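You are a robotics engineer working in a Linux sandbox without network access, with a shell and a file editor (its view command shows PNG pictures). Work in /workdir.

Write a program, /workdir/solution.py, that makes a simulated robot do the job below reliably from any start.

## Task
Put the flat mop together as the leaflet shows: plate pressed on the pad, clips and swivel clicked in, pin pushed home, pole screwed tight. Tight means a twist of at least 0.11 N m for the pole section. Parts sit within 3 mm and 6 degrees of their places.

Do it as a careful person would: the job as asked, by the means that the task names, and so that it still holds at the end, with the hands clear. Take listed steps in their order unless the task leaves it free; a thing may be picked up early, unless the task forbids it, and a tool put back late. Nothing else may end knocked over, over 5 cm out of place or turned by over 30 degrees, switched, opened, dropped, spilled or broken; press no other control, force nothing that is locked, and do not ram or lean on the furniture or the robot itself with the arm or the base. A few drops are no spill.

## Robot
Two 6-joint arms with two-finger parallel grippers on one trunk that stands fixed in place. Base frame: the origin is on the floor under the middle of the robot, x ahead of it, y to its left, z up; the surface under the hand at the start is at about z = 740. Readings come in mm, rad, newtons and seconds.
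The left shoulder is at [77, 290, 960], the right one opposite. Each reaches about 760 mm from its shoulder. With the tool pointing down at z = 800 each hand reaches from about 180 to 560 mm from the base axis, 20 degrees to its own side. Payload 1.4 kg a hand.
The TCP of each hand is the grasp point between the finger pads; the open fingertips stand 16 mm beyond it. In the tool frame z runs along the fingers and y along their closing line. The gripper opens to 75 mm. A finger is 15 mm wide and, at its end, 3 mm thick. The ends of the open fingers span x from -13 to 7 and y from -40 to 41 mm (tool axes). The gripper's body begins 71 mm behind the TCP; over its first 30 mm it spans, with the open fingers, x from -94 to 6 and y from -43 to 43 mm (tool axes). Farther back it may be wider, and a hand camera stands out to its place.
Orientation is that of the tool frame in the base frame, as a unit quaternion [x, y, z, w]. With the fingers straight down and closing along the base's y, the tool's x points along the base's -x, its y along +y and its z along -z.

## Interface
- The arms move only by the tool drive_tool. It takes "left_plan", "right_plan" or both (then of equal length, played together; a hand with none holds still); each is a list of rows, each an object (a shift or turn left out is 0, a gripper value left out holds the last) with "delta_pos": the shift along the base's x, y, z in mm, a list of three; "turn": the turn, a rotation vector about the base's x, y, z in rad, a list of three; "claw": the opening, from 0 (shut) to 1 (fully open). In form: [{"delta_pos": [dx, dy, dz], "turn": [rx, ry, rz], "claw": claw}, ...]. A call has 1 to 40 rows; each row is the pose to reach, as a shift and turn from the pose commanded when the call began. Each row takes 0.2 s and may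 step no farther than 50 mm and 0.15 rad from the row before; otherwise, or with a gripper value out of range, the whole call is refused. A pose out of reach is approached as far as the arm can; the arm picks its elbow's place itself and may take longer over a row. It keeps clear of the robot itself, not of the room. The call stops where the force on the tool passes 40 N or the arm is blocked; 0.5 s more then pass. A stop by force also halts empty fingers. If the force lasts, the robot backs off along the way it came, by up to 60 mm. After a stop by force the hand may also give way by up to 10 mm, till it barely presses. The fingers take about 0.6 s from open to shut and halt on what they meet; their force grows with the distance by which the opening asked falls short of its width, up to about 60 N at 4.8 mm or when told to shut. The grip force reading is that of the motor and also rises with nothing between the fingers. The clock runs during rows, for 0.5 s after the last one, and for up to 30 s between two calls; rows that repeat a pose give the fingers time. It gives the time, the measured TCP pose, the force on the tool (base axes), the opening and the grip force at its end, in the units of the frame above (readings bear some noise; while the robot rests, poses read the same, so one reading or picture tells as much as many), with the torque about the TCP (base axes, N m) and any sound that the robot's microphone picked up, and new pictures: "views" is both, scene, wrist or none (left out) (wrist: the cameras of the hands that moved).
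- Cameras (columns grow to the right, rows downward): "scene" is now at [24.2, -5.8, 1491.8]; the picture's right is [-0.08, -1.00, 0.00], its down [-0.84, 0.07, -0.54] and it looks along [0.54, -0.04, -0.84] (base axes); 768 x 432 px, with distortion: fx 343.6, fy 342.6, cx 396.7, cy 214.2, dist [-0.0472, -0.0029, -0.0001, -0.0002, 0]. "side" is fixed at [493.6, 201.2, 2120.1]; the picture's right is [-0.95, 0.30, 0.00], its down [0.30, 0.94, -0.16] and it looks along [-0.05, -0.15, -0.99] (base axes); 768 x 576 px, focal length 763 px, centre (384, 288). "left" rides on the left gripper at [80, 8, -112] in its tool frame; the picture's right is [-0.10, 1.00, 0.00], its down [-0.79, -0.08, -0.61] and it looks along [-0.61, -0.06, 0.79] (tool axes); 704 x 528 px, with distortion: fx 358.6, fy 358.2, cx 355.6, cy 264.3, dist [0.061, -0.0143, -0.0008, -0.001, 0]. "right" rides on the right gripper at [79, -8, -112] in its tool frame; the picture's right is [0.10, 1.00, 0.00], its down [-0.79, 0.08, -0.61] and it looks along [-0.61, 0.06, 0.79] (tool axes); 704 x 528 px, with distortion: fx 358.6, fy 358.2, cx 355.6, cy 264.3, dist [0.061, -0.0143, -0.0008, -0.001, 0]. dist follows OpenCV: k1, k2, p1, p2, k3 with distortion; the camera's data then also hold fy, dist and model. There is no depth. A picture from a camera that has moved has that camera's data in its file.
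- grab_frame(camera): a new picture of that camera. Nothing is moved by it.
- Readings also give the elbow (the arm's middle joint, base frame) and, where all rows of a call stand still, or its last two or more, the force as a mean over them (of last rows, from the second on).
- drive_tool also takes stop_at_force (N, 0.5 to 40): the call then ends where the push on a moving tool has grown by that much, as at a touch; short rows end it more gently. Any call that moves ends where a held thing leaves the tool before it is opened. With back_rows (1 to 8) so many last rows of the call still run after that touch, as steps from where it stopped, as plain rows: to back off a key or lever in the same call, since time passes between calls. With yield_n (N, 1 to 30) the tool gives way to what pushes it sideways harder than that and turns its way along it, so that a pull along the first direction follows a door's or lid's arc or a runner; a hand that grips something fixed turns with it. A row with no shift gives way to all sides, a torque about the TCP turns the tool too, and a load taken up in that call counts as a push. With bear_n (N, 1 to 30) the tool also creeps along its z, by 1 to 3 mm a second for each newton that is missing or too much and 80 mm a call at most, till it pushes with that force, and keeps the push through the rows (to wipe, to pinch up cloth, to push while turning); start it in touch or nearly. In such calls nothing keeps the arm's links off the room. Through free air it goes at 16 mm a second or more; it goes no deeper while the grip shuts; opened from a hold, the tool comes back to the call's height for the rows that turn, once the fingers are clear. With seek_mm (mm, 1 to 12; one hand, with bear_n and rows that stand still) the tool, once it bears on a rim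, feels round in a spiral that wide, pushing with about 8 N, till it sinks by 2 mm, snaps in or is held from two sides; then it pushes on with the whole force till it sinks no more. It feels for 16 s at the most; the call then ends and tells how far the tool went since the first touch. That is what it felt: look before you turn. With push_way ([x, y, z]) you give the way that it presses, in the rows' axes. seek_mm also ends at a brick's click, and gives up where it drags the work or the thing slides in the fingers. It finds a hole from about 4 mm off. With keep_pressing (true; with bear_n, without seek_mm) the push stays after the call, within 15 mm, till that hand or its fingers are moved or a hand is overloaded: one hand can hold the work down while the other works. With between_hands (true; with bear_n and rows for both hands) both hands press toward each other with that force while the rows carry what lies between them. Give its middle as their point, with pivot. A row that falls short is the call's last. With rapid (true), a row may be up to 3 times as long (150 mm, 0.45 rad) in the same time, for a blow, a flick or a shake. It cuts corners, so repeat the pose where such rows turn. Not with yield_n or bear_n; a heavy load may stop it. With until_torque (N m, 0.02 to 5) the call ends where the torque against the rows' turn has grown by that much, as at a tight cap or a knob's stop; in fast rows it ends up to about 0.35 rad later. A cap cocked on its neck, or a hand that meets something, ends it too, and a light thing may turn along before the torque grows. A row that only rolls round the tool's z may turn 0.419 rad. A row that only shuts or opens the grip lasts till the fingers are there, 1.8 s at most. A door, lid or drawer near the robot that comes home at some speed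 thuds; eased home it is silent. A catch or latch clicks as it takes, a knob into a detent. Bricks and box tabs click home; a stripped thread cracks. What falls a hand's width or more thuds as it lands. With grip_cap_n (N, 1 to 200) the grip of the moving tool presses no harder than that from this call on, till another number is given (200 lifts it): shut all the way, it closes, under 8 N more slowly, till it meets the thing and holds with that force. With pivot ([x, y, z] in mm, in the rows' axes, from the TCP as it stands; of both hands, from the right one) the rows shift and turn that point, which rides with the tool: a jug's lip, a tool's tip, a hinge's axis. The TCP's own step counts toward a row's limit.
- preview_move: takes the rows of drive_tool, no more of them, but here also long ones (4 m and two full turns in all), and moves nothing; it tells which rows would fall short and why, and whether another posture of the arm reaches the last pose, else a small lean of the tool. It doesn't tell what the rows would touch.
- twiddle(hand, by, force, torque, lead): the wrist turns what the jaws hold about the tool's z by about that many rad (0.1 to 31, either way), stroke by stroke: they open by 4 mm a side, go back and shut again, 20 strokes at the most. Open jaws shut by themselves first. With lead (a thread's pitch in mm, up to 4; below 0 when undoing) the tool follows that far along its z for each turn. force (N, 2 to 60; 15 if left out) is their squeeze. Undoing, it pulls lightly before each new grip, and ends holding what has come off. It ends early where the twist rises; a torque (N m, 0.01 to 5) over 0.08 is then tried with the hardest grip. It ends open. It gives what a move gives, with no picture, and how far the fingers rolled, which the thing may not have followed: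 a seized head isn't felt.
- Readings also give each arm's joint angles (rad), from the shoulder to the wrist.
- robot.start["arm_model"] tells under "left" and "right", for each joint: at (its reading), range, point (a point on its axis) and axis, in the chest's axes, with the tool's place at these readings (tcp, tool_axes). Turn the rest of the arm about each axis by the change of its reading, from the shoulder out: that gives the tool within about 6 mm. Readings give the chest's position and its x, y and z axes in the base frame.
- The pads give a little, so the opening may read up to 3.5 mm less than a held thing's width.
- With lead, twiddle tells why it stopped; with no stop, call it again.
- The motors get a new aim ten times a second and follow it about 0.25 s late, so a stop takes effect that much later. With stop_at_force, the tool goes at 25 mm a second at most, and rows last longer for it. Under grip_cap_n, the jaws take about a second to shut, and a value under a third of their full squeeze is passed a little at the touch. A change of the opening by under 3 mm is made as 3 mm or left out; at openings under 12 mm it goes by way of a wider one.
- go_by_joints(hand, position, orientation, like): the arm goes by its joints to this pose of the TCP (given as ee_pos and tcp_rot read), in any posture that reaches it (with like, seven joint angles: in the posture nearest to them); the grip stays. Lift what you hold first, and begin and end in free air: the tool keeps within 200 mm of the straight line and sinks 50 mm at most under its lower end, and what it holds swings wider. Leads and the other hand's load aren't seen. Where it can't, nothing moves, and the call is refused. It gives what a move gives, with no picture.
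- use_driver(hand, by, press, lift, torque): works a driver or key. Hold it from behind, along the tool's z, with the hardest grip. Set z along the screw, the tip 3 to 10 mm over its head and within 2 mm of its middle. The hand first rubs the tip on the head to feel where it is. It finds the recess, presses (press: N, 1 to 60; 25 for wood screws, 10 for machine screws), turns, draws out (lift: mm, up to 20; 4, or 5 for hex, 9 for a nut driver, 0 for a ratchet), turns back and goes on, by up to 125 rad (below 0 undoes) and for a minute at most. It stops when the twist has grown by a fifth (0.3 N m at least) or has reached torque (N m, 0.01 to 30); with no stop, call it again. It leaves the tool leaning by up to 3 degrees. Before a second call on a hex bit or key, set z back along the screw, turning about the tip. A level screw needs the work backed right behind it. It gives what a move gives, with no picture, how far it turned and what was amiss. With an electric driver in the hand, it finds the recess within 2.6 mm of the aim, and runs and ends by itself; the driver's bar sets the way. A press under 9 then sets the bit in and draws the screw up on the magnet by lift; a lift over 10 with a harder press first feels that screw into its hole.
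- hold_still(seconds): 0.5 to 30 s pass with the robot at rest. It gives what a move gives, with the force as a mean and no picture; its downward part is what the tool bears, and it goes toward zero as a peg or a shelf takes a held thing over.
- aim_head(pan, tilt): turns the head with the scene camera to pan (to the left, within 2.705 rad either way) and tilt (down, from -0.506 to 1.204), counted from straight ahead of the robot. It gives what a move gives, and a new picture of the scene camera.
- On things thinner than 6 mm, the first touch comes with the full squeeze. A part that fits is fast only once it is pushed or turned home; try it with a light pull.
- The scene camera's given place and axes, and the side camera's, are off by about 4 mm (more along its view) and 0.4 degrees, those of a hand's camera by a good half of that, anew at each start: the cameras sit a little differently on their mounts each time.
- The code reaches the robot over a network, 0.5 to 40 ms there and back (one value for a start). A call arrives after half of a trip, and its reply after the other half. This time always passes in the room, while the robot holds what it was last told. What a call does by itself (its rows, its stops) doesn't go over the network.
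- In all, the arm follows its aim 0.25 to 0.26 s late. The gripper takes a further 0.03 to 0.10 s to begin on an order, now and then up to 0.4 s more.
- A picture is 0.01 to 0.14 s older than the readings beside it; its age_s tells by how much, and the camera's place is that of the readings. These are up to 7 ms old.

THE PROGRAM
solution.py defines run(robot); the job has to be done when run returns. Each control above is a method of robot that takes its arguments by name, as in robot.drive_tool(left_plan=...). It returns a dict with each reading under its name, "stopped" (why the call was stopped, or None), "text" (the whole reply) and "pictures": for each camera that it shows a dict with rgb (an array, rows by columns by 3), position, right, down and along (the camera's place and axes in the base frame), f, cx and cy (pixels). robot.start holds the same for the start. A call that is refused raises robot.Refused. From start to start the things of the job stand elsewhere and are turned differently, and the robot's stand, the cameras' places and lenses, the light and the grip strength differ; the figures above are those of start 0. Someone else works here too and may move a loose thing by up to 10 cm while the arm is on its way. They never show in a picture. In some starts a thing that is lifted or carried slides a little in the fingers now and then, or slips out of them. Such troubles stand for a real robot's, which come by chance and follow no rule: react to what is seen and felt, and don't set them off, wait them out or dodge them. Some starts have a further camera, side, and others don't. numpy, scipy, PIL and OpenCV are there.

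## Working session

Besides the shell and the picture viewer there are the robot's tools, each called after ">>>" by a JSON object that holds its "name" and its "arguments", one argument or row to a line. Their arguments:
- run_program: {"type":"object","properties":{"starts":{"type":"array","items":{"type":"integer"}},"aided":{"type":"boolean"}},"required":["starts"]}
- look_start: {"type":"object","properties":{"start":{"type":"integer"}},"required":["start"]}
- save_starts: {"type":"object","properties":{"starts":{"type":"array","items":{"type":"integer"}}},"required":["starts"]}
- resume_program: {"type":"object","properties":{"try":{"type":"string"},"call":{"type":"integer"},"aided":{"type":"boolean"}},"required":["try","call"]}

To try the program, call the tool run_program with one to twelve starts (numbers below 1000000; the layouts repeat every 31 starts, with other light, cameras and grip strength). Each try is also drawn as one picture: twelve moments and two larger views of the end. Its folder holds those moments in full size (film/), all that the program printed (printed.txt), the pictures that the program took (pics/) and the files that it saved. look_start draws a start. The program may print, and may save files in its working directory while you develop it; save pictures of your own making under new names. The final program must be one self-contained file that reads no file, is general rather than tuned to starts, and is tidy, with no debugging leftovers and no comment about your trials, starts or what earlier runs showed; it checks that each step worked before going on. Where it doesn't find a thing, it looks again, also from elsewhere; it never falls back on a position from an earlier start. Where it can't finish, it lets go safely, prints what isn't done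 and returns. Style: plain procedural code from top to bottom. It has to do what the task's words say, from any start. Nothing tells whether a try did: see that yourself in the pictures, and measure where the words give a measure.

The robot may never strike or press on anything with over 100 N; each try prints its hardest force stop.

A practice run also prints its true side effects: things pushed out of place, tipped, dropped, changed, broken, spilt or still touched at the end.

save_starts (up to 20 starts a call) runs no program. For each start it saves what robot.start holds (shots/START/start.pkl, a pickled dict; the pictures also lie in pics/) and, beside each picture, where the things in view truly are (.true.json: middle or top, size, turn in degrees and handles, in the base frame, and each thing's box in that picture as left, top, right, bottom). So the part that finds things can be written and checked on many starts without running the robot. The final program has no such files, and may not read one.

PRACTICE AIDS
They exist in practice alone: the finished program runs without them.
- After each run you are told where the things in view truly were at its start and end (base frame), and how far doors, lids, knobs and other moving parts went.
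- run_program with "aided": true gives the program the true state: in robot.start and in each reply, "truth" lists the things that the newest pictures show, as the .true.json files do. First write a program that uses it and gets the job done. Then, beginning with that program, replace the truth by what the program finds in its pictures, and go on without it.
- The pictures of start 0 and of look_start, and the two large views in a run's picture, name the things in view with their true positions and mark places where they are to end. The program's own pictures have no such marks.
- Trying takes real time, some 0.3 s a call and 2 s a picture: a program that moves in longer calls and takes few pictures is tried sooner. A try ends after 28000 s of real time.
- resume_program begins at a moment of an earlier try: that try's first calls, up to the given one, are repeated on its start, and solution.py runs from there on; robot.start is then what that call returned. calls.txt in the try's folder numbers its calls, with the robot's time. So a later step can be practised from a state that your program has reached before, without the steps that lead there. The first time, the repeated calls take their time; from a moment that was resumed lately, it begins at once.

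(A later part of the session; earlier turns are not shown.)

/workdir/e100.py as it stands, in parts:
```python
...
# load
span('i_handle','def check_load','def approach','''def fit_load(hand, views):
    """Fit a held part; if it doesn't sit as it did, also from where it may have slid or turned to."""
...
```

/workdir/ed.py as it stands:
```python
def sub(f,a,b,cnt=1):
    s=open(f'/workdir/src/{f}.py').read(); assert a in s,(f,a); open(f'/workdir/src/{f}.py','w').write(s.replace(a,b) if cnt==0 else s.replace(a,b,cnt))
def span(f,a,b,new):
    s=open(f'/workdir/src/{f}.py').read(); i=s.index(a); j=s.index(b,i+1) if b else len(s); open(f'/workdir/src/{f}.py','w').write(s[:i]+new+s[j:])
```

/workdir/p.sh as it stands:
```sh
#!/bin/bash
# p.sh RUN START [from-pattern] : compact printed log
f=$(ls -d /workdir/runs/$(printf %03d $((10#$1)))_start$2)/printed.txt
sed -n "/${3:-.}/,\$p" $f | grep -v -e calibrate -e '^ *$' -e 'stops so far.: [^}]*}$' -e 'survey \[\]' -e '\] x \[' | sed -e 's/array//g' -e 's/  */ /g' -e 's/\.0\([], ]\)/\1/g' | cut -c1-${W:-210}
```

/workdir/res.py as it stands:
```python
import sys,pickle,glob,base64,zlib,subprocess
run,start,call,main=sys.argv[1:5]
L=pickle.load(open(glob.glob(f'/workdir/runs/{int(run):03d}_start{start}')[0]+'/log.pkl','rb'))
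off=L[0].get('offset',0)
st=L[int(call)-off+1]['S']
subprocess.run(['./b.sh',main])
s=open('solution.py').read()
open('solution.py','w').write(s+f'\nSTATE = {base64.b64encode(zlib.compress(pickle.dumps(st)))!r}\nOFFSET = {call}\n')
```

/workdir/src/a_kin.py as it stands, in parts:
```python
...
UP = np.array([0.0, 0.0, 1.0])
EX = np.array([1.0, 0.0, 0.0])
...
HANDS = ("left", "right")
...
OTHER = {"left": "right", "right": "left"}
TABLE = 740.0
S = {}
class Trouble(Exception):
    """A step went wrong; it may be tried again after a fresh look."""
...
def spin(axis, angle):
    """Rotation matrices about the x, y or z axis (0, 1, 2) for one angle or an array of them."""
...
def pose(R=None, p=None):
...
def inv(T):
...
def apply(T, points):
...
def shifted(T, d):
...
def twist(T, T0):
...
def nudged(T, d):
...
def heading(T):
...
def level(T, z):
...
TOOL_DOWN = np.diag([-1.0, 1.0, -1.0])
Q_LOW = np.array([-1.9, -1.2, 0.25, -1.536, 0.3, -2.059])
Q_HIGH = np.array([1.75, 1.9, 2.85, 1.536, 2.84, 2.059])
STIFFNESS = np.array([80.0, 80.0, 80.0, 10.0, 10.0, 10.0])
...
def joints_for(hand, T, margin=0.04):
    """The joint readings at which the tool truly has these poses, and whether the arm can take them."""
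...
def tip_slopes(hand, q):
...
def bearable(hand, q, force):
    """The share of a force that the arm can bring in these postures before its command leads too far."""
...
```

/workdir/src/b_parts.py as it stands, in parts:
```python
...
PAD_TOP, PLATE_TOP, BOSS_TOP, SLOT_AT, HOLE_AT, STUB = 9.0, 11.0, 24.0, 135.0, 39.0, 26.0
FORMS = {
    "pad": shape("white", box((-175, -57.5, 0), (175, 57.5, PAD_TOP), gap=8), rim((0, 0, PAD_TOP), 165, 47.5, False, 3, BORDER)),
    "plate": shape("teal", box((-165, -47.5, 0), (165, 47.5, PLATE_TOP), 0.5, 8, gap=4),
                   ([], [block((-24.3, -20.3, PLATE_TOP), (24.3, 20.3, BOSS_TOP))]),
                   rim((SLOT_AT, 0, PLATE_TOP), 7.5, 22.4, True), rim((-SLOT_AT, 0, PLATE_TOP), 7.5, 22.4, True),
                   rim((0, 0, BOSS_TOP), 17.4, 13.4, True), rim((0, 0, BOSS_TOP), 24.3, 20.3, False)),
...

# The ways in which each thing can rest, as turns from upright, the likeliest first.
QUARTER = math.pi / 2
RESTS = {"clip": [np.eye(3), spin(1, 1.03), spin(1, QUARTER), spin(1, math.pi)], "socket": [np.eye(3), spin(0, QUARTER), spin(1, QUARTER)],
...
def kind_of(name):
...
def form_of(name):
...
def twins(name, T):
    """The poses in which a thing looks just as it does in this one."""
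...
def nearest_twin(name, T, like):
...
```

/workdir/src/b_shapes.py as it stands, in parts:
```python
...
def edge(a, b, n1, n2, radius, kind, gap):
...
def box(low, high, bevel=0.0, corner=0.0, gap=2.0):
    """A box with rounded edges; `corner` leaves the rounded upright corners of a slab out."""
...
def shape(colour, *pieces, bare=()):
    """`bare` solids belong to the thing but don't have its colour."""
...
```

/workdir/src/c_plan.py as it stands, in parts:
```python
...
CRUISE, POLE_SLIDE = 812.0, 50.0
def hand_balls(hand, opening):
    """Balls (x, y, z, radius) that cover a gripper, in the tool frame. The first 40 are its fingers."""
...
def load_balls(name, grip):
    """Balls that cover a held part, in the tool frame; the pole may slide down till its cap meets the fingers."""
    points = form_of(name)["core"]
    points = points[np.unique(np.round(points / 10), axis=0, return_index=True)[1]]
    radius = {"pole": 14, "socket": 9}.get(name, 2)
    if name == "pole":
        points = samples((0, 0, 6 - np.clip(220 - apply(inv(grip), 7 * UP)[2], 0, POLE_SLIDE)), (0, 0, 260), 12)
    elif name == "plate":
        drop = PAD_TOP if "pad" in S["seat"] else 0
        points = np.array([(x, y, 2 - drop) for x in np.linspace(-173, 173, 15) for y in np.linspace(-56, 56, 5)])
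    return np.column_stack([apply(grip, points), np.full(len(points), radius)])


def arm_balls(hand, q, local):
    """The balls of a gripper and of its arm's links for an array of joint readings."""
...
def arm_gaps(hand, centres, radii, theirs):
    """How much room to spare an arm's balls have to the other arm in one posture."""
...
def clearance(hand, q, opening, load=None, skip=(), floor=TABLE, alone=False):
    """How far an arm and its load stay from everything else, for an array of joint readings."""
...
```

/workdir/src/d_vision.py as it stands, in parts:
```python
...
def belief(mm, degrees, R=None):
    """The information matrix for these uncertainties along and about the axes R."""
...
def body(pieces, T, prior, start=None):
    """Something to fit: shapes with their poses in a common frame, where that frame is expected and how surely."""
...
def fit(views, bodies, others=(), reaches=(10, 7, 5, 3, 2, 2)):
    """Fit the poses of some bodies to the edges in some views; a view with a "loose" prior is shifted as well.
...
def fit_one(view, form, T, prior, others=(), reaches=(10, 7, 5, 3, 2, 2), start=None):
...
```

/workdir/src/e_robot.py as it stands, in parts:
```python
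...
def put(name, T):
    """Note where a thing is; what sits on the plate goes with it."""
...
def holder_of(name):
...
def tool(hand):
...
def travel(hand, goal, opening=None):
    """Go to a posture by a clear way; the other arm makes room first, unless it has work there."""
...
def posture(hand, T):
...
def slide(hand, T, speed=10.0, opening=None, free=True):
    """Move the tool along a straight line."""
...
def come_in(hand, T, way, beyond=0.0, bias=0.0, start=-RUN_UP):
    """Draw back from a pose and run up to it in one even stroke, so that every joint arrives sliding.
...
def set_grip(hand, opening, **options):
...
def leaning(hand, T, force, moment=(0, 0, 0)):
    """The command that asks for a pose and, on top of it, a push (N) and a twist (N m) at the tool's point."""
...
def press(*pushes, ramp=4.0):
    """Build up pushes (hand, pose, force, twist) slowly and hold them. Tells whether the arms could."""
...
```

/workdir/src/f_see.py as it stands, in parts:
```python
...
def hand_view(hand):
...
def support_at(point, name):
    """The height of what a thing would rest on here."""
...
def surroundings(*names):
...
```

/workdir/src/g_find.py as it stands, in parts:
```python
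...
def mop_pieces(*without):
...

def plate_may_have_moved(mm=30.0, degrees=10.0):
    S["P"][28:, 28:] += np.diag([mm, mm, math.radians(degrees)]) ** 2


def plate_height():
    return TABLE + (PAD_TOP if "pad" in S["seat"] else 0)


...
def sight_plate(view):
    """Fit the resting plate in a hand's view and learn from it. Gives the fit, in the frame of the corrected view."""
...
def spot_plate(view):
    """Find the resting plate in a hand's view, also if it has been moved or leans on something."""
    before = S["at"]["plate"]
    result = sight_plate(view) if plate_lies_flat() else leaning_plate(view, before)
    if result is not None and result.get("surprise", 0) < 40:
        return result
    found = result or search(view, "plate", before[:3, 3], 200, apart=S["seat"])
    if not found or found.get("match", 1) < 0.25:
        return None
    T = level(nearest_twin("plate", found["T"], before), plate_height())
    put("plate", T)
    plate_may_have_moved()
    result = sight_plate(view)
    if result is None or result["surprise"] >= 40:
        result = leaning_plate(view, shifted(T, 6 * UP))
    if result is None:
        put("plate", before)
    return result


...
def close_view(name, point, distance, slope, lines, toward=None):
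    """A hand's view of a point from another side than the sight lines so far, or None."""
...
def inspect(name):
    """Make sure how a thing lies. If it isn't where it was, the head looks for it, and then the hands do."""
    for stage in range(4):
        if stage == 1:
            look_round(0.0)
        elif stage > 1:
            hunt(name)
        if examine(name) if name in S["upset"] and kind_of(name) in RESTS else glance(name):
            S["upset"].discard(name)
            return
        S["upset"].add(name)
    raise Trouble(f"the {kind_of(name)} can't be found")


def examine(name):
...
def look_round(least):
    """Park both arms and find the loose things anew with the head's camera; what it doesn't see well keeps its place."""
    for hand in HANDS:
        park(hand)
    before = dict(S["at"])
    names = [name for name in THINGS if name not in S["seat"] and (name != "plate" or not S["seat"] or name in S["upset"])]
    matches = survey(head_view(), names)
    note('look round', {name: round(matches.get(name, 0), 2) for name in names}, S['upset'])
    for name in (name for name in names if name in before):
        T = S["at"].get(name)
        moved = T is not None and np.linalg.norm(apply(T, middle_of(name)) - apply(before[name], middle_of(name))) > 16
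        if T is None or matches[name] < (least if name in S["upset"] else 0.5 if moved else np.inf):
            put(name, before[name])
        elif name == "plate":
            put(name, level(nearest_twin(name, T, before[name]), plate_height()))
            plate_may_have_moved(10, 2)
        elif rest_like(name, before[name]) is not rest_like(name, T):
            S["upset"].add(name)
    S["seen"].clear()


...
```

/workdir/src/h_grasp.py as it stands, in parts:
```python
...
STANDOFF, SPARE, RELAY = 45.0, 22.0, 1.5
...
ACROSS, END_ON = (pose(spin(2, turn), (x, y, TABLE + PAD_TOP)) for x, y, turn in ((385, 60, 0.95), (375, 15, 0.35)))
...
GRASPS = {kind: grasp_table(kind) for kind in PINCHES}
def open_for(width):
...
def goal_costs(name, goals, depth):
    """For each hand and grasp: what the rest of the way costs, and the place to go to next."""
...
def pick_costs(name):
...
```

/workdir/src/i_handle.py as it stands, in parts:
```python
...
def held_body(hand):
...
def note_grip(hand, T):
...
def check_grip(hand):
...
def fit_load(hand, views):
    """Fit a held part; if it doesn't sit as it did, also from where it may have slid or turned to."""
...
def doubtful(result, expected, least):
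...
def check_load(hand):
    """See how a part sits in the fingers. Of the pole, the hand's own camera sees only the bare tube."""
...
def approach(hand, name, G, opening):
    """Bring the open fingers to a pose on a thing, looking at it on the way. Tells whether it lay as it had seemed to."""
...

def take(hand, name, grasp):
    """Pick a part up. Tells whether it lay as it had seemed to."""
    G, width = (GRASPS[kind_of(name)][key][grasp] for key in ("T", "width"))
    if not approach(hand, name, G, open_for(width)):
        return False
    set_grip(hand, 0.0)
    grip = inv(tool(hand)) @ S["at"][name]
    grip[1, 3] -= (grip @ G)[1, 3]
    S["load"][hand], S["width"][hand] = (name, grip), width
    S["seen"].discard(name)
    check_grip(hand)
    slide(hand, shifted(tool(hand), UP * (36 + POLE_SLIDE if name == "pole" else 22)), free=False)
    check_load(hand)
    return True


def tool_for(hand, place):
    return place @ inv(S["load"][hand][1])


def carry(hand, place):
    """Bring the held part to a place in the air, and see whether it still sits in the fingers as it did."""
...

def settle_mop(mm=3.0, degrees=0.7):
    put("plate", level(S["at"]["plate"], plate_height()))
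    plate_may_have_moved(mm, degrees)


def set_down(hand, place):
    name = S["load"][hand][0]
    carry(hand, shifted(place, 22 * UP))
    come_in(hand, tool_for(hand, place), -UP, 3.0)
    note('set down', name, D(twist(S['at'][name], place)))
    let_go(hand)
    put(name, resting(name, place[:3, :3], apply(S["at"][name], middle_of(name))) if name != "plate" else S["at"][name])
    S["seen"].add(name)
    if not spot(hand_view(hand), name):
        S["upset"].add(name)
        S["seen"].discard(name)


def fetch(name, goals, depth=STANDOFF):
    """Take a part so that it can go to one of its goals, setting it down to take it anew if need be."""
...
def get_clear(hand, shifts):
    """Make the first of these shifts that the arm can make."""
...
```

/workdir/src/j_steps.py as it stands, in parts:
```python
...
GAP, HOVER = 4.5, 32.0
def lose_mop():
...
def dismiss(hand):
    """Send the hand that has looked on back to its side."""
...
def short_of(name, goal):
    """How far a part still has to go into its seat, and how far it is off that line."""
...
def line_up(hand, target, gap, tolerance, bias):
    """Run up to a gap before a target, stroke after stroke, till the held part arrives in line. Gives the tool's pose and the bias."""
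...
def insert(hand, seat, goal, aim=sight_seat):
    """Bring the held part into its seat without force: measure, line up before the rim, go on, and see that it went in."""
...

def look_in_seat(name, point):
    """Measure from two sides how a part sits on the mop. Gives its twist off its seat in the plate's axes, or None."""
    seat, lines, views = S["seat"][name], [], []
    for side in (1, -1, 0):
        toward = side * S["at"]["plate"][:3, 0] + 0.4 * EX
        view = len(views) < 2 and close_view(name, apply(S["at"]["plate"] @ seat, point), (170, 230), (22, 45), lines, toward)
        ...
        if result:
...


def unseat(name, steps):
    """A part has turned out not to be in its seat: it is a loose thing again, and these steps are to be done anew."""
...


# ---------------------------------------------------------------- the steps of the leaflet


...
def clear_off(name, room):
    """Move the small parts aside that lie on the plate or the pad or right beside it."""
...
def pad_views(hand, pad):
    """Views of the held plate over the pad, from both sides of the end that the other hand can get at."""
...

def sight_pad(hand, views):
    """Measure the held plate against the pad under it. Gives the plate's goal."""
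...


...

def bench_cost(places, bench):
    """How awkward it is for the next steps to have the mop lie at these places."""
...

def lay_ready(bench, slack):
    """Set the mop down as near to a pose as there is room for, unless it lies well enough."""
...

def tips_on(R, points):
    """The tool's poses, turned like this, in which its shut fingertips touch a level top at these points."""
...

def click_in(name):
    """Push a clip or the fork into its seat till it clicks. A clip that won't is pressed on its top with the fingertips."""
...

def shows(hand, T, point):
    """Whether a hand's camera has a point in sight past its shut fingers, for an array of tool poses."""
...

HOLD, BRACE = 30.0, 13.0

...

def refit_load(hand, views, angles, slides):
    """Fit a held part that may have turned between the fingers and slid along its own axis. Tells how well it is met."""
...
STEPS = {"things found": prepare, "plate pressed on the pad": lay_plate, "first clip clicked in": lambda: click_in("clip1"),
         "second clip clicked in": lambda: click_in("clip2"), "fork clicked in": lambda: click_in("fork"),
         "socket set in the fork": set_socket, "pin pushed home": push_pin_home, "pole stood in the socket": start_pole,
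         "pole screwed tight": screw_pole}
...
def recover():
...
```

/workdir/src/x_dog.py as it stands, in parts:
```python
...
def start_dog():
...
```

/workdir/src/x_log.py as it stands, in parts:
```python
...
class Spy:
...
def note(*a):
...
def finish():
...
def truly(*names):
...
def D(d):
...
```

```bash
cd /workdir; cat > e101.py <<'E'
from ed import *
sub('b_parts','''
# The ways in which''','''FRINGE = shape("teal", box((-177.3, -59.8, 0), (177.3, 59.8, 5), 0.5, 8, gap=3))

# The ways in which''')
span('c_plan','''        drop = PAD_TOP if''','''    return np.column_stack([apply(grip''','''        points = np.array([(x, y, 2) for x in np.linspace(-173, 173, 15) for y in np.linspace(-56, 56, 5)])
        if "pad" in S["seat"]:
            points = np.vstack([points[::2] * (0.95, 0.85, 1), apply(S["seat"]["pad"], points)])
''')
sub('g_find','''    return TABLE + (PAD_TOP if "pad" in S["seat"] else 0)''',
'''    on_pad = "pad" in S["seat"] or (not holder_of("plate") and support_at(S["at"]["plate"][:3, 3], "plate") > TABLE)
    return TABLE + PAD_TOP * on_pad


def settle_mop(mm, degrees):
    """Note that the plate rests again, within so much of where it is thought to."""
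    put("plate", level(S["at"]["plate"], plate_height()))
    plate_may_have_moved(mm, degrees)''')
span('i_handle','def settle_mop','def set_down','')
sub('g_find','''    T = level(nearest_twin("plate", found["T"], before), plate_height())
    put("plate", T)
    plate_may_have_moved()
    result = sight_plate(view)
''','''    put("plate", nearest_twin("plate", found["T"], before))
    settle_mop(30, 10)
    T, result = S["at"]["plate"], sight_plate(view)
''')
sub('g_find','def plate_may_have_moved(mm=30.0, degrees=10.0):','def plate_may_have_moved(mm, degrees):')
sub('g_find','''            put(name, level(nearest_twin(name, T, before[name]), plate_height()))
            plate_may_have_moved(10, 2)
''','''            put(name, nearest_twin(name, T, before[name]))
''')
sub('g_find','''            S["upset"].add(name)
    S["seen"].clear()''','''            S["upset"].add(name)
    if S["at"]["plate"] is not before["plate"]:
        settle_mop(10, 2)
    S["seen"].clear()''')
span('i_handle','def take(','def tool_for','''def grip(hand, name, grasp):
    """Take hold of a part. Tells whether it lay as it had seemed to."""
    G, width = (GRASPS[kind_of(name)][key][grasp] for key in ("T", "width"))
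    if not approach(hand, name, G, open_for(width)):
        return False
    set_grip(hand, 0.0)
    held = inv(tool(hand)) @ S["at"][name]
    held[1, 3] -= (held @ G)[1, 3]
    S["load"][hand], S["width"][hand] = (name, held), width
    S["seen"].discard(name)
    check_grip(hand)
    return True


def take(hand, name, grasp):
    """Pick a part up. Tells whether it lay as it had seemed to."""
    if not grip(hand, name, grasp):
        return False
    slide(hand, shifted(tool(hand), UP * (36 + POLE_SLIDE if name == "pole" else 22)), free=False)
    check_load(hand)
    return True


''')
span('j_steps','def look_in_seat','def unseat','''def mop_views(name, point, distance, slope):
    """Views of a point (in the plate's frame) from the resting mop's two ends, brought into line with the plate."""
    lines, views = [], []
    for side in (1, -1, 0):
        toward = side * S["at"]["plate"][:3, 0] + 0.4 * EX
        view = len(views) < 2 and close_view(name, apply(S["at"]["plate"], point), distance, slope, lines, toward)
        result = view and spot_plate(view)
        if result:
            views.append(dict(view, T=inv(result["T"]) @ view["T"]))
    if not views:
        lose_mop()
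    return [dict(view, T=S["at"]["plate"] @ view["T"]) for view in views]


def look_in_seat(name, point):
    """Measure from two sides how a part sits on the mop. Gives its twist off its seat in the plate's axes, or None."""
    seat = S["seat"][name]
    views = [dict(view, loose=belief(1, 0.2)) for view in mop_views(name, apply(seat, point), (170, 230), (22, 45))]
    plate = S["at"]["plate"]
    bodies = [body([(form_of(name), np.eye(4))], plate @ seat, belief(5, 4)), body(mop_pieces(name), plate, belief(0.1, 0.02))]
    part = fit(views, bodies, surroundings("plate", *S["seat"]), (14, 10, 7, 5, 3, 2, 2))[0]
    note('in seat', name, len(views), round(part['score'], 2), round(part['count']), D(twist(inv(plate) @ part['T'], seat)), truly('plate', kind_of(name).replace('pole', 'section')))
    return twist(inv(plate) @ part["T"], seat) if part["score"] > 0.35 else None


''')
# remove old hold code
span('j_steps','def shows','def refit_load','')
span('j_steps','def tips_on','def click_in','')
sub('j_steps','''# ---------------------------------------------------------------- the steps of the leaflet
''','''# ---------------------------------------------------------------- holding the mop down with shut fingertips

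HOLD, BRACE = 30.0, 13.0


def tips_on(R, points):
    """The tool's poses, turned like this, in which its shut fingertips touch a level top at these points."""
    return pose(R, points - R @ (1, 0, 15) + UP * (5.6 * np.abs(R[..., 2, :1]) + 2.8 * np.abs(R[..., 2, 1:2])))


def shows(hand, T, point):
    """Whether a hand's camera has a point in sight past its shut fingers, for an array of tool poses."""
    seen = (inv(T @ S["mount"][hand]) @ np.r_[point, 1])[:, :3]
    across, down = seen[:, 0] / np.maximum(seen[:, 2], 1), seen[:, 1] / np.maximum(seen[:, 2], 1)
    return (np.abs(across) < 0.75) & (np.abs(down) < 0.55) & ((down < -0.15) | (np.abs(across) > 0.25 + 0.3 * down))


def find_hold(hand, name, tips, worth, force, sweep, point):
    """The best tool pose that bears on a part at one of these points and keeps clear of the other arm's commands, or None."""
    turns = S["rng"].uniform((-math.pi, 0.1, -math.pi), (math.pi, 0.95, math.pi), (len(tips), 3)).T
    T = tips_on(spin(2, turns[0]) @ spin(1, turns[1]) @ spin(2, turns[2]) @ TOOL_DOWN, tips)
    q, ok = joints_for(hand, T, 0.1)
    above, ok_above = joints_for(hand, shifted(T, 25 * UP), 0.05)
    T, q, above, worth = (a[ok & ok_above] for a in (T, q, above, worth))
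    if not len(T):
        return None
    share = bearable(hand, q, force)
    leant = q + share[:, None] * (tip_slopes(hand, q) @ force) / STIFFNESS / 1000
    merit = share * worth + 2 * shows(hand, T, point) - 99 * ((leant < Q_LOW) | (leant > Q_HIGH)).any(1)
    for best in np.array_split(np.argsort(-merit), len(T) // 300 + 1):
        for postures, skip, least in ((q, (name,), 2), (q, ("plate",), 10), (above, (), 10), (q, (), -2)):
            best = best[clearance(hand, postures[best], 0.0, None, skip, TABLE - 5, True) > least] if len(best) else best
        for postures, theirs in itertools.product((leant, q, above), sweep):
            best = best[arm_gaps(hand, *arm_balls(hand, postures[best], hand_balls(hand, 0.0)), theirs) > 10] if len(best) else best
        if len(best):
            note('hold', name, merit[best[0]], share[best[0]], apply(inv(S['at']['plate']) @ T[best[0]], 15 * UP), np.degrees(q[best[0]]).round())
            return T[best[0]]
    return None


def plate_hold(hand, sweep, point, force):
    """A hold on the plate's top, as near to its middle as may be."""
    tips = S["rng"].uniform((-105, -28, PLATE_TOP), (105, 28, PLATE_TOP), (60000, 3))
    tips = tips[np.abs(tips[:, 0]) > 35]
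    return find_hold(hand, "plate", apply(S["at"]["plate"], tips), HOLD * (1 - np.abs(tips[:, 0]) / 175), force, sweep, point)


def pad_hold(hand, sweep):
    """A hold on the pad where it shows beside the plate, near the plate's middle and not on an edge."""
    points = S["rng"].uniform((-130, -57.5, PAD_TOP), (130, 57.5, PAD_TOP), (400000, 3))
    tips = apply(S["seat"]["pad"], points)
    room = np.minimum(np.abs(tips[:, 1]) - 49.5, 57.5 - np.abs(points[:, 1]))
    worth = HOLD * (1 - np.abs(tips[:, 0]) / 175) + 1.5 * np.minimum(room, 7) - np.abs(tips[:, 1]) / 8
    some = np.flatnonzero((room > 2.5) & (np.abs(tips[:, 0]) < 90))[:40000]
    return find_hold(hand, "pad", apply(S["at"]["plate"], tips[some]), worth[some], -HOLD * UP, sweep, S["at"]["plate"][:3, 3])


def hold_down(hand, T):
    """Set the shut fingers on the mop at a hold. Gives the pose in which they touch it."""
    if T is None:
        raise Trouble("no room to hold the mop down")
    S["busy"].update(HANDS)
    set_grip(hand, 0.0)
    travel(hand, posture(hand, shifted(T, 25 * UP)))
    bias, plate = come_in(hand, shifted(T, 6 * UP), -UP), S["at"]["plate"]
    seen = fit([hand_view(hand)], [body(mop_pieces(), plate, belief(2, 0.4))], surroundings("plate", *S["seat"]))[0]
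    note('holder sees', round(seen['score'], 2), round(seen['count']), D(twist(seen['T'] @ inv(plate) @ T, T)))
    come_in(hand, seen["T"] @ inv(plate) @ T if seen["score"] > 0.5 and seen["count"] > 40 else T, -UP, 5.0, bias / 1.5)
    rest = tool(hand)
    press((hand, rest, -10 * UP))
    return rest


def lift_off(hand, rest):
    press((hand, rest, 0 * UP), ramp=6)
    get_clear(hand, [35 * UP, 20 * UP])


# ---------------------------------------------------------------- the steps of the leaflet
''')
span('j_steps','def sight_pad','def bench_cost','''def fit_pad(hand, views, lying):
    """Fit the held plate and the pad that lies under it."""
    pad = body([(FORMS["pad"], np.eye(4))], lying, belief((4, 4, 1.5), (0.3, 0.3, 1.5)))
    plate, pad = fit([dict(view) for view in views], [held_body(hand), pad], surroundings("plate", "pad"), (16, 12, 9, 7, 5, 3, 2, 2))
    note('pad', len(views), round(plate['score'], 2), round(pad['score'], 2), round(pad['count']), D(twist(plate['T'], nearest_twin('plate', shifted(pad['T'], 9 * UP), plate['T']))), truly('pad', 'plate'))
    return plate, pad


def sight_pad(hand, views):
    """Measure the held plate against the pad under it. Gives the plate's goal."""
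    plate, pad = fit_pad(hand, views, S["at"]["pad"])
    if plate["score"] < 0.35 or pad["score"] < 0.3:
        raise Trouble("the plate or the pad isn't where it should be")
    note_grip(hand, plate["T"])
    put("pad", pad["T"])
    return nearest_twin("plate", shifted(pad["T"], PAD_TOP * UP), plate["T"])


def pad_hangs_on(hand, views, lying):
    """Tell whether the pad has come up with the plate or still lies where it did."""
    if fit_pad(hand, views, lying)[1]["score"] > 0.4:
        return False
    bodies = [held_body(hand), body([(FRINGE, np.eye(4))], S["at"]["pad"], belief((4, 4, 1), (0.5, 0.5, 1.5)))]
    fringe = fit([dict(view) for view in views], bodies, surroundings("plate", "pad"), (14, 10, 7, 7, 7))[1]
    note('hangs', round(fringe['score'], 2), round(fringe['count']), D(twist(fringe['T'], S['at']['pad'])))
    if fringe["score"] < 0.15:
        unseat("pad", ())
    return True


def land_plate(hand, goal, onlooker):
    """Line the plate up over the pad, as a camera that has stood still sees it, and bring it down till it just touches."""
    bias, still = np.zeros(6), onlooker.get("hand") == OTHER[hand] and OTHER[hand] in S["busy"]
    for gap in (9.0, GAP, GAP, GAP, GAP, GAP):
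        T, bias = line_up(hand, goal, gap, 0.55 if gap == GAP else 1.2, bias)
        check_grip(hand)
        prior = belief((3, 3, 0.5), (0.15, 0.15, 0.3))
        seen = still and fit_one(dict(hand_view(OTHER[hand]), T=onlooker["T"]), FORMS["plate"], S["at"]["plate"], prior, surroundings("plate"))
        note('landing', gap, seen and (round(seen['score'], 2), D(twist(seen['T'], S['at']['plate'])), D(twist(seen['T'], goal))), truly('pad', 'plate'))
        if seen and seen["score"] > 0.6:
            note_grip(hand, seen["T"])
        elif doubtful(fit_load(hand, [hand_view(hand)]), S["at"]["plate"], 0.3):
            check_load(hand)
        left, aside = short_of("plate", goal)
        if gap == GAP and aside < 0.9 and left < GAP + 2:
            break
    come_in(hand, T, -UP, left + 1, bias, 0)
    note('went on', left, (S['at']['plate'] - goal)[:3, 3])


def press_plate(hand, force, helped):
    """Press the held plate on the pad, if need be with the other hand's fingertips as well, and lift it again."""
    T, S["seat"]["pad"] = tool(hand), pose(None, -PAD_TOP * UP)
    hold = plate_hold(OTHER[hand], [leaning(hand, T, -f * UP) for f in (0, force)], T[:3, 3], -HOLD * UP) if helped else None
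    if hold is None:
        press((hand, T, -force * UP), ramp=6)
    else:
        press((hand, T, -10 * UP), ramp=6)
        rest = hold_down(OTHER[hand], hold)
        press((hand, T, -force * UP), (OTHER[hand], rest, -HOLD * UP), ramp=6)
        lift_off(OTHER[hand], rest)
        dismiss(hand)
    press((hand, T, 0 * UP), ramp=8)
    slide(hand, shifted(T, 20 * UP), free=False)


def stick_pad(hand, goal):
    """Set the held plate on the pad and press it, till the pad comes up with it."""
    carry(hand, shifted(goal, HOVER * UP))
    for number, force in enumerate((28, 32, 36, 36, None)):
        come_in(hand, tool_for(hand, shifted(goal, HOVER * UP)), -UP)
        check_load(hand)
        views = pad_views(hand, goal)
        views.insert(0, hand_view(hand))
        if "pad" in S["seat"]:
            if pad_hangs_on(hand, views, shifted(goal, -PAD_TOP * UP)):
                return dismiss(hand)
            del S["seat"]["pad"]
            put("pad", shifted(goal, -PAD_TOP * UP))
        if force:
            goal = sight_pad(hand, views)
            land_plate(hand, goal, views[-1])
            press_plate(hand, force, number > 0)
    raise Trouble("the pad doesn't stick to the plate")


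def measure_pad():
    """Measure by its fringe how the pad lies under the resting plate. Tells whether it lies as it should."""
    views = mop_views("pad", S["seat"]["pad"][:3, 3] / 2, (280, 330), (62, 88))
    plate, prior = S["at"]["plate"], belief((8, 8, 0.2), (0.05, 0.05, 3))
    T = level(S["at"]["pad"], TABLE)
    starts = [T] + [nudged(T, d) for d in S["rng"].multivariate_normal(np.zeros(6), np.linalg.inv(prior), 8)]
    fits = [fit(views, [body([(FRINGE, np.eye(4))], T, prior, start)], surroundings("pad"), (20, 14, 10, 7, 7, 7))[0] for start in starts]
    best = max(fits, key=lambda result: result["count"])
    S["seat"]["pad"] = nearest_twin("pad", inv(plate) @ best["T"], np.eye(4))
    put("plate", plate)
    note('fringe', len(views), round(best['score'], 2), round(best['count']), D(twist(S['seat']['pad'], np.eye(4))), truly('pad', 'plate'))
    if best["score"] < 0.15:
        unseat("pad", ())
    return np.linalg.norm(S["seat"]["pad"][:2, 3]) < 2.7 and abs(heading(S["seat"]["pad"])) < 0.07


def plate_goals():
    return twins("plate", shifted(level(S["at"]["pad"], TABLE), PAD_TOP * UP))


def take_plate():
    """Pick the plate up; if it has fallen on the pad, the pad may come along. Gives the hand and the plate's goal."""
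    if "pad" not in S["seat"]:
        clear_off("plate", 8)
        clear_off("pad", 12)
    if "plate" in S["upset"]:
        inspect("plate")
    if plate_height() > TABLE:
        S["seat"].setdefault("pad", inv(S["at"]["plate"]) @ S["at"]["pad"])
        measure_pad()
    else:
        inspect("pad")
    return fetch("plate", plate_goals)


def pull_sweep(hand, T):
    """The commands that a hand may get while it pulls the plate up by its side, at this tool pose."""
    twists = [np.cross(side * S["at"]["plate"][:3, 1], PULL * UP) for side in (-0.055, 0.055)]
    return [posture(hand, T), posture(hand, shifted(T, 25 * UP))] + [leaning(hand, T, PULL * UP, twist_) for twist_ in twists]


def peel_plate():
    """Pull the plate off the pad, which the other hand holds down. Gives the hand and the plate's goal."""
    grasps, here, onward = GRASPS["plate"], pick_costs("plate")[0], goal_costs("plate", plate_goals(), STANDOFF)
    costs = [(cost + S["rng"].random(), hand, k) for hand in HANDS for k, cost in enumerate(here[hand] + onward[hand][0])
             if np.isfinite(cost) and grasps["width"][k] < 45]
    for _, hand, grasp in sorted(costs)[:8]:
        if pad_hold(OTHER[hand], pull_sweep(hand, S["at"]["plate"] @ grasps["T"][grasp])) is not None:
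            break
    else:
        lay_ready(END_ON, 1)
        raise Trouble("no room to pull the plate off the pad")
    if not grip(hand, "plate", grasp):
        lose_mop()
    check_load(hand)
    T, plate = tool(hand), S["at"]["plate"]
    goal = nearest_twin("plate", plate_goals()[0], onward[hand][1][grasp])
    rest = hold_down(OTHER[hand], pad_hold(OTHER[hand], pull_sweep(hand, T)))
    arm = apply(inv(plate) @ rest, 15 * UP)[1] * plate[:3, 1] / 1000
    for force in np.r_[0, 6:PULL + 1:3]:
        press((hand, T, force * UP, np.cross(arm, force * UP)), (OTHER[hand], rest, -HOLD * UP))
        note('pull', force, S['force'][hand], S['force'][OTHER[hand]], D(twist(tool(hand), T)), S['sounds'][-2:], truly('pad', 'plate'))
        if tool(hand)[2, 3] > T[2, 3] + 15:
            break
    press((hand, shifted(T, np.clip(tool(hand)[2, 3] - T[2, 3], 0, 20) * UP), 0 * UP), ramp=8)
    lift_off(OTHER[hand], rest)
    dismiss(hand)
    return hand, goal


def lay_plate():
    """Press the plate on the pad and lay the two down; if they are then askew, pull them apart and do it again."""
    hand, goal = take_plate()
    for _ in range(4):
        stick_pad(hand, goal)
        lay_ready(ACROSS, 4)
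        if measure_pad():
            return
        hand, goal = peel_plate()
    raise Trouble("the plate doesn't sit right on the pad")


''')
sub('j_steps','HOLD, BRACE = 30.0, 13.0','HOLD, BRACE, PULL = 30.0, 13.0, 30.0')
E
PYTHONPATH=. python3 e101.py; grep -n "settle_mop()\|plate_may_have_moved()\|\bgrip\b" src/[c-j]_*.py | grep -v '"""' | head -20; W=150 ./p.sh 38 1 | sed -n 12,24p; W=150 ./p.sh 38 8 | awk -F'[[ ]' '$2>=85 && $2<112' | head -20; cat src/x_log.py | head -75
```

```text
src/c_plan.py:23:def load_balls(name, grip):
src/c_plan.py:29:        points = samples((0, 0, 6 - np.clip(220 - apply(inv(grip), 7 * UP)[2], 0, POLE_SLIDE)), (0, 0, 260), 12)
src/c_plan.py:34:    return np.column_stack([apply(grip, points), np.full(len(points), radius)])
src/e_robot.py:57:            grip = {} if opening is None else {"claw": float(np.clip(opening / 75, 0, 1))}
src/e_robot.py:58:            arguments[hand + "_plan"] = [{"delta_pos": d[:3].tolist(), "turn": d[3:].tolist(), **(grip if k >= length - 7 else {})}
src/i_handle.py:90:def grip(hand, name, grasp):
src/i_handle.py:106:    if not grip(hand, name, grasp):
src/j_steps.py:456:    if not grip(hand, "plate", grasp):
[36 t=74] afresh [-0.09 0.26 -0.09 -0.32 -0.55 -0.76]
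[37 t=74] look round {'leaflet': 0.89, 'plate': 0.76, 'pad': 0, 'holder': 0.5, 'pole': 0.62, 'socket': 0.58, 'pin': 0.74, 'fork': 0.82, 'clip1': 0.84,
[37 t=74] STEP plate pressed on the pad
[39 t=81] plan plate right final 48.6 tilts [5. 5.] [ 443.26 -132.1 749. ]
[43 t=88] leaning plate 0.93 335 [ -0. 0. 1. 744.51]
[44 t=92] at grasp [-1.52 -0.62 -0.24 -0.02 0.24 0.03]
[47 t=95] load plate 0.89 252 [-0.17 0.06 -0.14 0.05 -0.13 0.07]
[49 t=96] load plate 0.89 251 [-0. -0.03 0.01 -0.01 0.02 -0.01]
[51 t=100] load plate 0.9 253 [ 0. -0.01 -0. -0. -0.01 0.01]
[56 t=110] pad 2 0.88 0 0 [-1.59 -0.59 32.32 0.07 -0.08 -0.04] <pad [492, -139, 781] -96 0> <plate [450, -128, 798] -95 0>
[56 t=110] TROUBLE the plate or the pad isn't where it should be
[64 t=122] route 817 15 100 2
[65 t=124] REPLY drive_tool stopped in row 9 (right hand): the held thing left the tool; the commanded pose is now the measured one {}
[86 t=154] went on 6.435974763090144 [ 4.19 2.08 -1.04]
[88 t=158] REPLY drive_tool stopped in row 13 (right hand): the arm was blocked; the commanded pose is now the measured one {}
[88 t=158] press failed stopped in row 13 (right hand): the arm was blocked; the commanded pose is now the measured one
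[95 t=164] load plate 0.78 85 [ 0.57 0.01 0.28 0.28 -0.83 0.42]
[99 t=172] lifted 118 [0.08 0.14 0.16 0.17] <pad [635, -34, 775] 104 2> <plate [631, -29, 792] -77 2>
[100 t=177] STEP first clip clicked in
[100 t=177] bench [430. 20. 749.] 54.4309905374282 2.6902083381311237
[100 t=177] route 852 15 100 2
[102 t=182] load plate 0.89 97 [-0.06 -0. -0.01 0.31 -0.07 0.09]
[103 t=186] set down plate [-4.06 0.81 0.22 0.61 0.7 0.51]
[107 t=195] adrift [-0.86 1.56 -0.88 0.48 -0.36 -1.01]
[108 t=196] afresh [-0.25 0.34 -0.19 0.18 -0.21 -0.27]


# ---- development logging
import pickle
LOG = []
np.set_printoptions(precision=2, suppress=True, linewidth=170)


class Spy:
    def __init__(self, robot):
        self.robot = robot; self.start = robot.start; self.Refused = robot.Refused
        self.keep('start', {}, robot.start); LOG[0]['offset'] = globals().get('OFFSET', 0)

    def keep(self, name, kw, r):
        e = {k: v for k, v in r.items() if k not in ('pictures', 'text')}
        e['pictures'] = {c: dict(p, rgb=cv2.imencode('.jpg', p['rgb'][:, :, ::-1], [cv2.IMWRITE_JPEG_QUALITY, 97, cv2.IMWRITE_JPEG_SAMPLING_FACTOR, cv2.IMWRITE_JPEG_SAMPLING_FACTOR_444])[1]) for c, p in r.get('pictures', {}).items()}
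        e['call'] = name; e['kw'] = kw
        e['S'] = pickle.loads(pickle.dumps({k: v for k, v in S.items() if k not in ('robot', 'views', 'overview')}))
        LOG.append(e)

    def __getattr__(self, name):
        def f(**kw):
            _DOG['in_call'] = True
            try: r = getattr(self.robot, name)(**kw)
            finally: _DOG.update(in_call=False, t=time.time())
            self.keep(name, kw, r)
            extra = {k: v for k, v in r.items() if k not in self.start and k not in ('stopped', 'text', 'taken', 'pictures', 'truth') and 'allow a turn' not in k and 'mean force' not in k and 'stops so far' not in k and 'stopped in' not in k and 'is in reach' not in k}
            if extra or r.get('stopped'): note('REPLY', name, r.get('stopped'), extra)
            return r
        return f


np.set_printoptions(legacy='1.25')


def note(*a):
    t = [e['time'] for e in LOG if 'time' in e]
    print(f'[{len(LOG) - 1 + LOG[0]["offset"]} t={t[-1]:.0f}]', *a, flush=True)


def finish():
    print(' ' * 2600)
    _DOG['done'] = True
    print('real time', round(time.time() - _DOG['t0']), 'cpu', round(time.process_time()), 'calls', len(LOG), 'pictures', sum(len(e['pictures']) for e in LOG))
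    pickle.dump(LOG, open('log.pkl', 'wb'))


def truth_things(r):
    names = {'mop pad': 'pad', 'mop plate': 'plate', 'pole socket': 'socket', 'hinge pin': 'pin', 'end clip': 'clip', 'swivel fork': 'fork', 'pole section': 'pole', 'mop parts holder': 'holder', 'mop leaflet': 'leaflet'}
    out = {}
    for t in r['truth']:
        n = names[t['name']]; R = spin(2, math.radians(t['yaw']))
        mid = {'pin': (0, 5.5, 0)}.get(n, (0, 0, t['size'][2] / 2))
        if n == 'fork' and t['tilt'] > 45: R = R @ spin(0, math.pi / 2)
        if n == 'clip': n += '2' if 'clip1' in out else '1'
        out[n] = pose(R, np.array(t['centre']) - R @ mid)
    return out


def truly(*names):
    r = [e for e in LOG if e.get('truth')]
    return ' '.join(f"<{t['name'].split()[-1]} {t['centre']} {t['yaw']} {t['tilt']}>" for t in r[-1]['truth'] if any(n in t['name'] for n in names)) if r else ''


def D(d):
    return np.asarray(d) * (1, 1, 1, 57.3, 57.3, 57.3)


def resume_state(robot):
    import base64, zlib
    S.clear(); S.update(pickle.loads(zlib.decompress(base64.b64decode(STATE)))); S.setdefault('upset', set()); S['robot'] = robot; take_readings(robot.start)
```

```bash
cd /workdir; sed -i 's/^def grip(/def take_hold(/; s/if not grip(hand/if not take_hold(hand/' src/i_handle.py src/j_steps.py
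cat > src/r1.py <<'E'


_run = run


def run(robot):
    start_dog(); robot = Spy(robot)
    def first():
        S['done'] = {'things found'}
        for k in list(STEPS)[2:]: del STEPS[k]
        recover()
    globals().update(begin=resume_state, clear_the_view=first)
    try:
        _run(robot)
    finally:
        finish()
E
python3 res.py 38 1 36 r1
```

```text
(no output)
```

>>> {"name": "resume_program", "arguments": {
  "try": "038_start1",
  "call": 36,
  "aided": true
}}

```text
start 1: the program ran to its end; ended at 1134 s after 518 calls; force stops 0; side effects: fm pad was dropped, not set down; fm plate was dropped, not set down; picture: runs/039_start1/film.png
truly, at the start (base frame, mm): mop pad middle [452.0, -125.0, 744.0], turned -95.0 degrees; mop plate middle [252.0, -83.0, 752.0], turned -85.0 degrees; pole socket middle [311.0, -317.0, 782.0], turned 49.0 degrees; hinge pin middle [233.0, -350.0, 748.0], turned -29.0 degrees; end clip middle [269.0, 143.0, 751.0], turned 91.0 degrees; end clip middle [501.0, 179.0, 751.0], turned -94.0 degrees; swivel fork middle [353.0, 156.0, 753.0], turned -121.0 degrees; pole section middle [325.0, -470.0, 885.0], turned -87.0 degrees; mop parts holder middle [323.0, -430.0, 758.0], turned -87.0 degrees; mop leaflet middle [674.0, -219.0, 873.0], turned -87.0 degrees
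truly, at the end (base frame, mm): mop pad middle [336.0, -121.0, 744.0], turned -120.0 degrees; mop plate middle [343.0, -127.0, 761.0], turned 63.0 degrees; pole socket middle [503.0, -473.0, 782.0], turned 91.0 degrees; hinge pin middle [233.0, -350.0, 748.0], turned -29.0 degrees; end clip middle [269.0, 143.0, 751.0], turned 91.0 degrees; end clip middle [501.0, 179.0, 751.0], turned -94.0 degrees; swivel fork middle [353.0, 156.0, 753.0], turned -121.0 degrees; pole section middle [314.0, -487.0, 885.0], turned -94.0 degrees
                                                                                                                                                                                                                                                                                                                                                                                                                                                                                                                                                                                                                                                                                                                                                                                                                                                                                                                                                                                                                                                                                                                                                                                                                                                                                                                                                                                                                                                                                                                                                                                                                                                                                                                                                                                                                                                                                                                                      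                                                                                                                                                                                                                                                                                                                                                                                                                                                                                                                                                                                                                 
real time 945 cpu 83 calls 519 pictures 202
```

```bash
cd /workdir; W=200 ./p.sh 39 1 | grep -v "stroke\|route\|adrift\|afresh" | head -110
```

```text
[37 t=74] look round {'leaflet': 0.89, 'plate': 0.78, 'pad': 0, 'holder': 0.51, 'pole': 0.61, 'socket': 0.58, 'pin': 0.76, 'fork': 0.82, 'clip1': 0.84, 'clip2': 0.75} {'plate'}
[37 t=74] STEP plate pressed on the pad
[43 t=86] fringe 2 0.6 165 [ -8.46 -43.06 -9.01 -0. -0. -1.69] <pad [453, -125, 744] -95 0> <plate [411, -115, 761] -93 0>
[45 t=90] plan plate right final 48.6 tilts [5. 5.] [ 446.27 -130.96 749. ]
[50 t=102] at grasp [ 0.04 0.11 0.15 -0.03 -0.15 0.19]
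[53 t=104] load plate 0.89 252 [-0.07 0.13 -0.1 -0.04 0.02 0.14]
[55 t=106] load plate 0.89 252 [-0.01 0. 0.01 0. -0.01 -0. ]
[57 t=110] load plate 0.89 251 [-0. -0.01 0. -0. -0.01 -0. ]
[62 t=119] pad 3 0.87 0 1 [-2.19 -0.07 31.64 -0.13 0.3 0.15] <pad [494, -139, 776] -97 0> <plate [452, -127, 793] -95 0>
[62 t=119] hangs 0.59 168 [ 0.16 -0.99 0.24 0.33 0.05 0.33]
[63 t=125] bench [370. 0. 749.] 54.4309905374282 3.220773949299896
[64 t=127] REPLY drive_tool stopped in row 10 (right hand): the held thing left the tool; the commanded pose is now the measured one {}
[64 t=127] TROUBLE stopped in row 10 (right hand): the held thing left the tool; the commanded pose is now the measured one
[71 t=137] look round {'leaflet': 0.9, 'plate': 0.84, 'holder': 0.49, 'pole': 0.62, 'socket': 0.59, 'pin': 0.73, 'fork': 0.85, 'clip1': 0.81, 'clip2': 0.73} {'plate'}
[73 t=143] STEP plate pressed on the pad
[77 t=150] fringe 2 0.63 142 [ -8.16 -42.87 -9.01 -0. -0. -1.68] <pad [416, -46, 744] -122 0> <plate [383, -18, 761] -120 0>
[79 t=152] plan plate right final 40.6 tilts [5. 5.] [409.99 -49.47 749. ]
[85 t=167] at grasp [-0.77 -0.47 -0.77 -0.13 0.28 -0.32]
[88 t=170] load plate 0.87 128 [-0.37 0.16 -0.24 0.16 -0.06 0.02]
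[90 t=172] load plate 0.86 126 [ 0.02 -0.01 0.03 0.01 0.04 -0. ]
[92 t=175] load plate 0.86 126 [-0.01 -0.01 -0.01 0.01 -0.03 0.02]
[97 t=182] pad 3 0.85 0 1 [-0.22 -0.75 31.63 0.16 0.54 -0.66] <pad [447, -75, 775] -123 1> <plate [415, -46, 792] -121 1>
[97 t=182] hangs 0.66 176 [-0.32 -0.56 0.18 0.1 -0.04 0.05]
[98 t=188] bench [370. 0. 749.] 54.4309905374282 3.1290847457586786
[100 t=189] load plate 0.86 127 [ 0. 0. -0.01 0.01 0. 0.02]
[101 t=193] set down plate [-0.64 -0.71 0.23 -0.2 -0.05 -0.04]
[110 t=205] fringe 2 0.63 148 [ -8.29 -42.9 -8.99 -0. -0. -1.76] <pad [406, -29, 744] -126 0> <plate [375, 2, 761] -124 0>
[110 t=205] hold pad 16.87792790009951 0.8093617126924437 [-43.77 -93.53 3.1 ] [10. 54. 93. 26. 42. 28.]
[116 t=240] at grasp [ 0.72 0.76 -0.59 -0.09 -0.2 -0.11]
[118 t=242] load plate 0.79 135 [ 0.3 -0.09 -0.07 -0.19 -0.25 -0.11]
[118 t=242] hold pad 22.140677117433064 0.8830754708524828 [-39.61 -87.09 2.38] [13. 56. 85. 36. 42. 8.]
[125 t=255] holder sees 0.73 121 [-0.7 -0.43 -1.12 -0.19 0.5 -0.2 ]
[131 t=264] pull 0 [ 2.2 -1.5 1.8] [ 1.6 -0.3 25.1] [ 0.47 -0.09 0.43 -0.15 -0.52 -0.05] ['thud'] <pad [405, -28, 744] -126 0> <plate [374, 3, 761] -124 0>
[133 t=266] pull 6 [-0.1 0. -1.9] [ 1.8 -0.5 26.2] [ 20.61 -10.66 16.28 -2.33 -5.88 -0.38] ['thud'] <pad [405, -28, 744] -126 0> <plate [395, -9, 776] -125 6>
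[142 t=287] load plate 0.81 121 [-1.69 0.43 0.46 -0.95 -4.86 0.04]
[144 t=291] load plate 0.83 124 [-0.04 0.03 -0.02 -0.04 -0.11 -0.05]
[149 t=299] pad 3 0.93 0 0 [ 0.72 0.94 29.45 -0.51 0.54 0.02] <pad [427, -323, 768] -118 10> <plate [406, -26, 791] 54 1>
[149 t=299] hangs 0 0 [ 0. 0. 0. 0. 0. -0.]
[149 t=299] TROUBLE the pad isn't in its place
[164 t=325] look round {'leaflet': 0.91, 'plate': 0.81, 'pad': 0.67, 'holder': 0, 'pole': 0.48, 'socket': 0.58, 'pin': 0.76, 'fork': 0.82, 'clip1': 0.83, 'clip2': 0.71} {'pad', 'plate'}
[164 t=325] STEP plate pressed on the pad
[168 t=335] spot pad (0.7, 131, 9, ([-7.56, 8.78, -0.1 , -0.05, -0.13, -1.45]))
[170 t=337] plan plate right final 40.6 tilts [5. 5.] [ 423.12 -333.59 749. ]
[175 t=347] at grasp [ 0.1 -0.91 -0.79 -0.18 0.12 -0.24]
[178 t=350] load plate 0.87 129 [-0.76 0.16 -0.56 0.23 -0.11 -0.03]
[180 t=354] load plate 0.79 116 [-0.05 -0.01 -0.04 0.2 -0.06 0.05]
[182 t=358] load plate 0.79 116 [ 0.01 -0.02 -0.06 0.01 -0.06 0.03]
[187 t=367] pad 3 0.79 0.15 33 [ 2.05 -2.6 35.55 -0.69 0.18 3.02] <pad [428, -324, 780] -119 0> <plate [434, -329, 796] 65 0>
[187 t=367] TROUBLE the plate or the pad isn't where it should be
[203 t=402] look round {'leaflet': 0.92, 'plate': 0.78, 'pad': 0, 'holder': 0.56, 'pole': 0.49, 'socket': 0.57, 'pin': 0.76, 'fork': 0.84, 'clip1': 0.85, 'clip2': 0.73} {'plate'}
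[203 t=402] STEP plate pressed on the pad
[205 t=412] leaning plate 0.53 177 [ 0.03 0.24 0.97 763.84]
[207 t=416] leaning plate 0.95 366 [ 0.02 0.24 0.97 765.45]
[209 t=421] spot pad (0.03, 5, 9, ([-0.91, 0.41, 0.03, 0.01, -0.01, 1.61]))
[211 t=425] spot pad (0.02, 4, 9, ([-0.71, 0.31, -0.01, -0.01, -0. , 1.81]))
[213 t=428] spot pad (0.01, 3, 9, ([ 4.86, -2.7 , 0.6 , 0.13, 0.11, -2.13]))
[215 t=435] look round {'leaflet': 0.92, 'plate': 0.8, 'pad': 0, 'holder': 0.56, 'pole': 0.47, 'socket': 0.58, 'pin': 0.76, 'fork': 0.83, 'clip1': 0.85, 'clip2': 0.75} {'pad'}
[217 t=441] spot pad (0.02, 5, 9, ([ 1.62, -0.84, 0.08, 0.02, 0.02, -0.49]))
[219 t=445] spot pad (0.02, 3, 9, ([-0.69, 0.34, 0.05, 0.02, -0. , 0.99]))
[221 t=448] spot pad (0.02, 4, 9, ([-1.02, 0.5 , 0.07, 0.01, 0. , 0.57]))
[223 t=449] hunt pad [ 420. -320. 765.] None
[225 t=451] hunt pad [ 520. -320. 765.] None
[227 t=453] hunt pad [ 420. -500. 765.] None
[229 t=456] hunt pad [ 280. -280. 765.] None
[231 t=459] hunt pad [ 500. -160. 765.] None
[233 t=462] hunt pad [ 260. -420. 765.] None
[235 t=464] hunt pad [ 540. -480. 765.] None
[237 t=467] hunt pad [ 280. -160. 765.] None
[240 t=478] hunt pad [220. 60. 765.] None
[242 t=480] hunt pad [220. 280. 765.] None
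[245 t=490] hunt pad [480. -80. 765.] None
[248 t=498] hunt pad [280. 440. 765.] None
[251 t=504] hunt pad [ 280. -560. 765.] None
[253 t=509] hunt pad [ 220. -120. 765.] None
[255 t=512] hunt pad [ 480. -320. 765.] None
[257 t=514] hunt pad [ 280. -340. 765.] None
[260 t=523] hunt pad [600. 100. 765.] None
[262 t=525] hunt pad [440. 240. 765.] None
[264 t=528] hunt pad [620. 360. 765.] None
[267 t=539] hunt pad [ 640. -500. 765.] None
[267 t=539] TROUBLE the pad can't be found
[273 t=546] look round {'leaflet': 0.91, 'plate': 0.81, 'pad': 0, 'holder': 0.56, 'pole': 0.47, 'socket': 0.58, 'pin': 0.76, 'fork': 0.84, 'clip1': 0.83, 'clip2': 0.77} {'pad'}
[273 t=546] STEP plate pressed on the pad
[275 t=553] spot pad (0.02, 4, 9, ([ 0.31, -0.16, 0.01, -0. , 0.01, 0.35]))
[277 t=556] spot pad (0.02, 3, 9, ([-1.54, 0.72, 0.09, 0.02, -0. , 1.51]))
[279 t=559] spot pad (0.02, 5, 9, ([-1.38, 0.64, 0.03, 0.01, -0.01, 1.95]))
[281 t=566] look round {'leaflet': 0.92, 'plate': 0.79, 'pad': 0, 'holder': 0.54, 'pole': 0.47, 'socket': 0.58, 'pin': 0.73, 'fork': 0.81, 'clip1': 0.83, 'clip2': 0.74} {'pad'}
[283 t=573] spot pad (0.02, 4, 9, ([ 0.32, -0.17, 0.02, 0. , 0. , -0.1 ]))
[285 t=577] spot pad (0.02, 5, 9, ([-0.56, 0.28, 0.04, 0.02, -0. , 1.16]))
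[287 t=580] spot pad (0.02, 4, 9, ([-1.64, 0.78, 0.09, 0.01, 0. , 0.39]))
[289 t=581] hunt pad [ 420. -320. 765.] None
[291 t=583] hunt pad [ 520. -320. 765.] None
[293 t=585] hunt pad [ 420. -500. 765.] None
[295 t=588] hunt pad [ 280. -280. 765.] None
[297 t=591] hunt pad [ 500. -160. 765.] None
[299 t=597] hunt pad [ 220. -500. 765.] None
[301 t=603] hunt pad [ 540. -480. 765.] None
[303 t=606] hunt pad [ 280. -160. 765.] (0.28, 0.0)
[306 t=618] hunt pad [220. 60. 765.] None
[308 t=620] hunt pad [220. 280. 765.] None
[311 t=629] hunt pad [480. -80. 765.] None
[313 t=632] hunt pad [ 280. -380. 765.] None
[316 t=640] hunt pad [280. 440. 765.] None
[319 t=648] hunt pad [ 220. -120. 765.] None
[321 t=652] hunt pad [ 480. -300. 765.] None
[323 t=657] hunt pad [ 400. -540. 765.] None
[326 t=666] hunt pad [600. 100. 765.] None
[328 t=668] hunt pad [440. 240. 765.] (0.34, 0.0)
[330 t=671] hunt pad [620. 360. 765.] None
[333 t=681] hunt pad [ 640. -500. 765.] None
```

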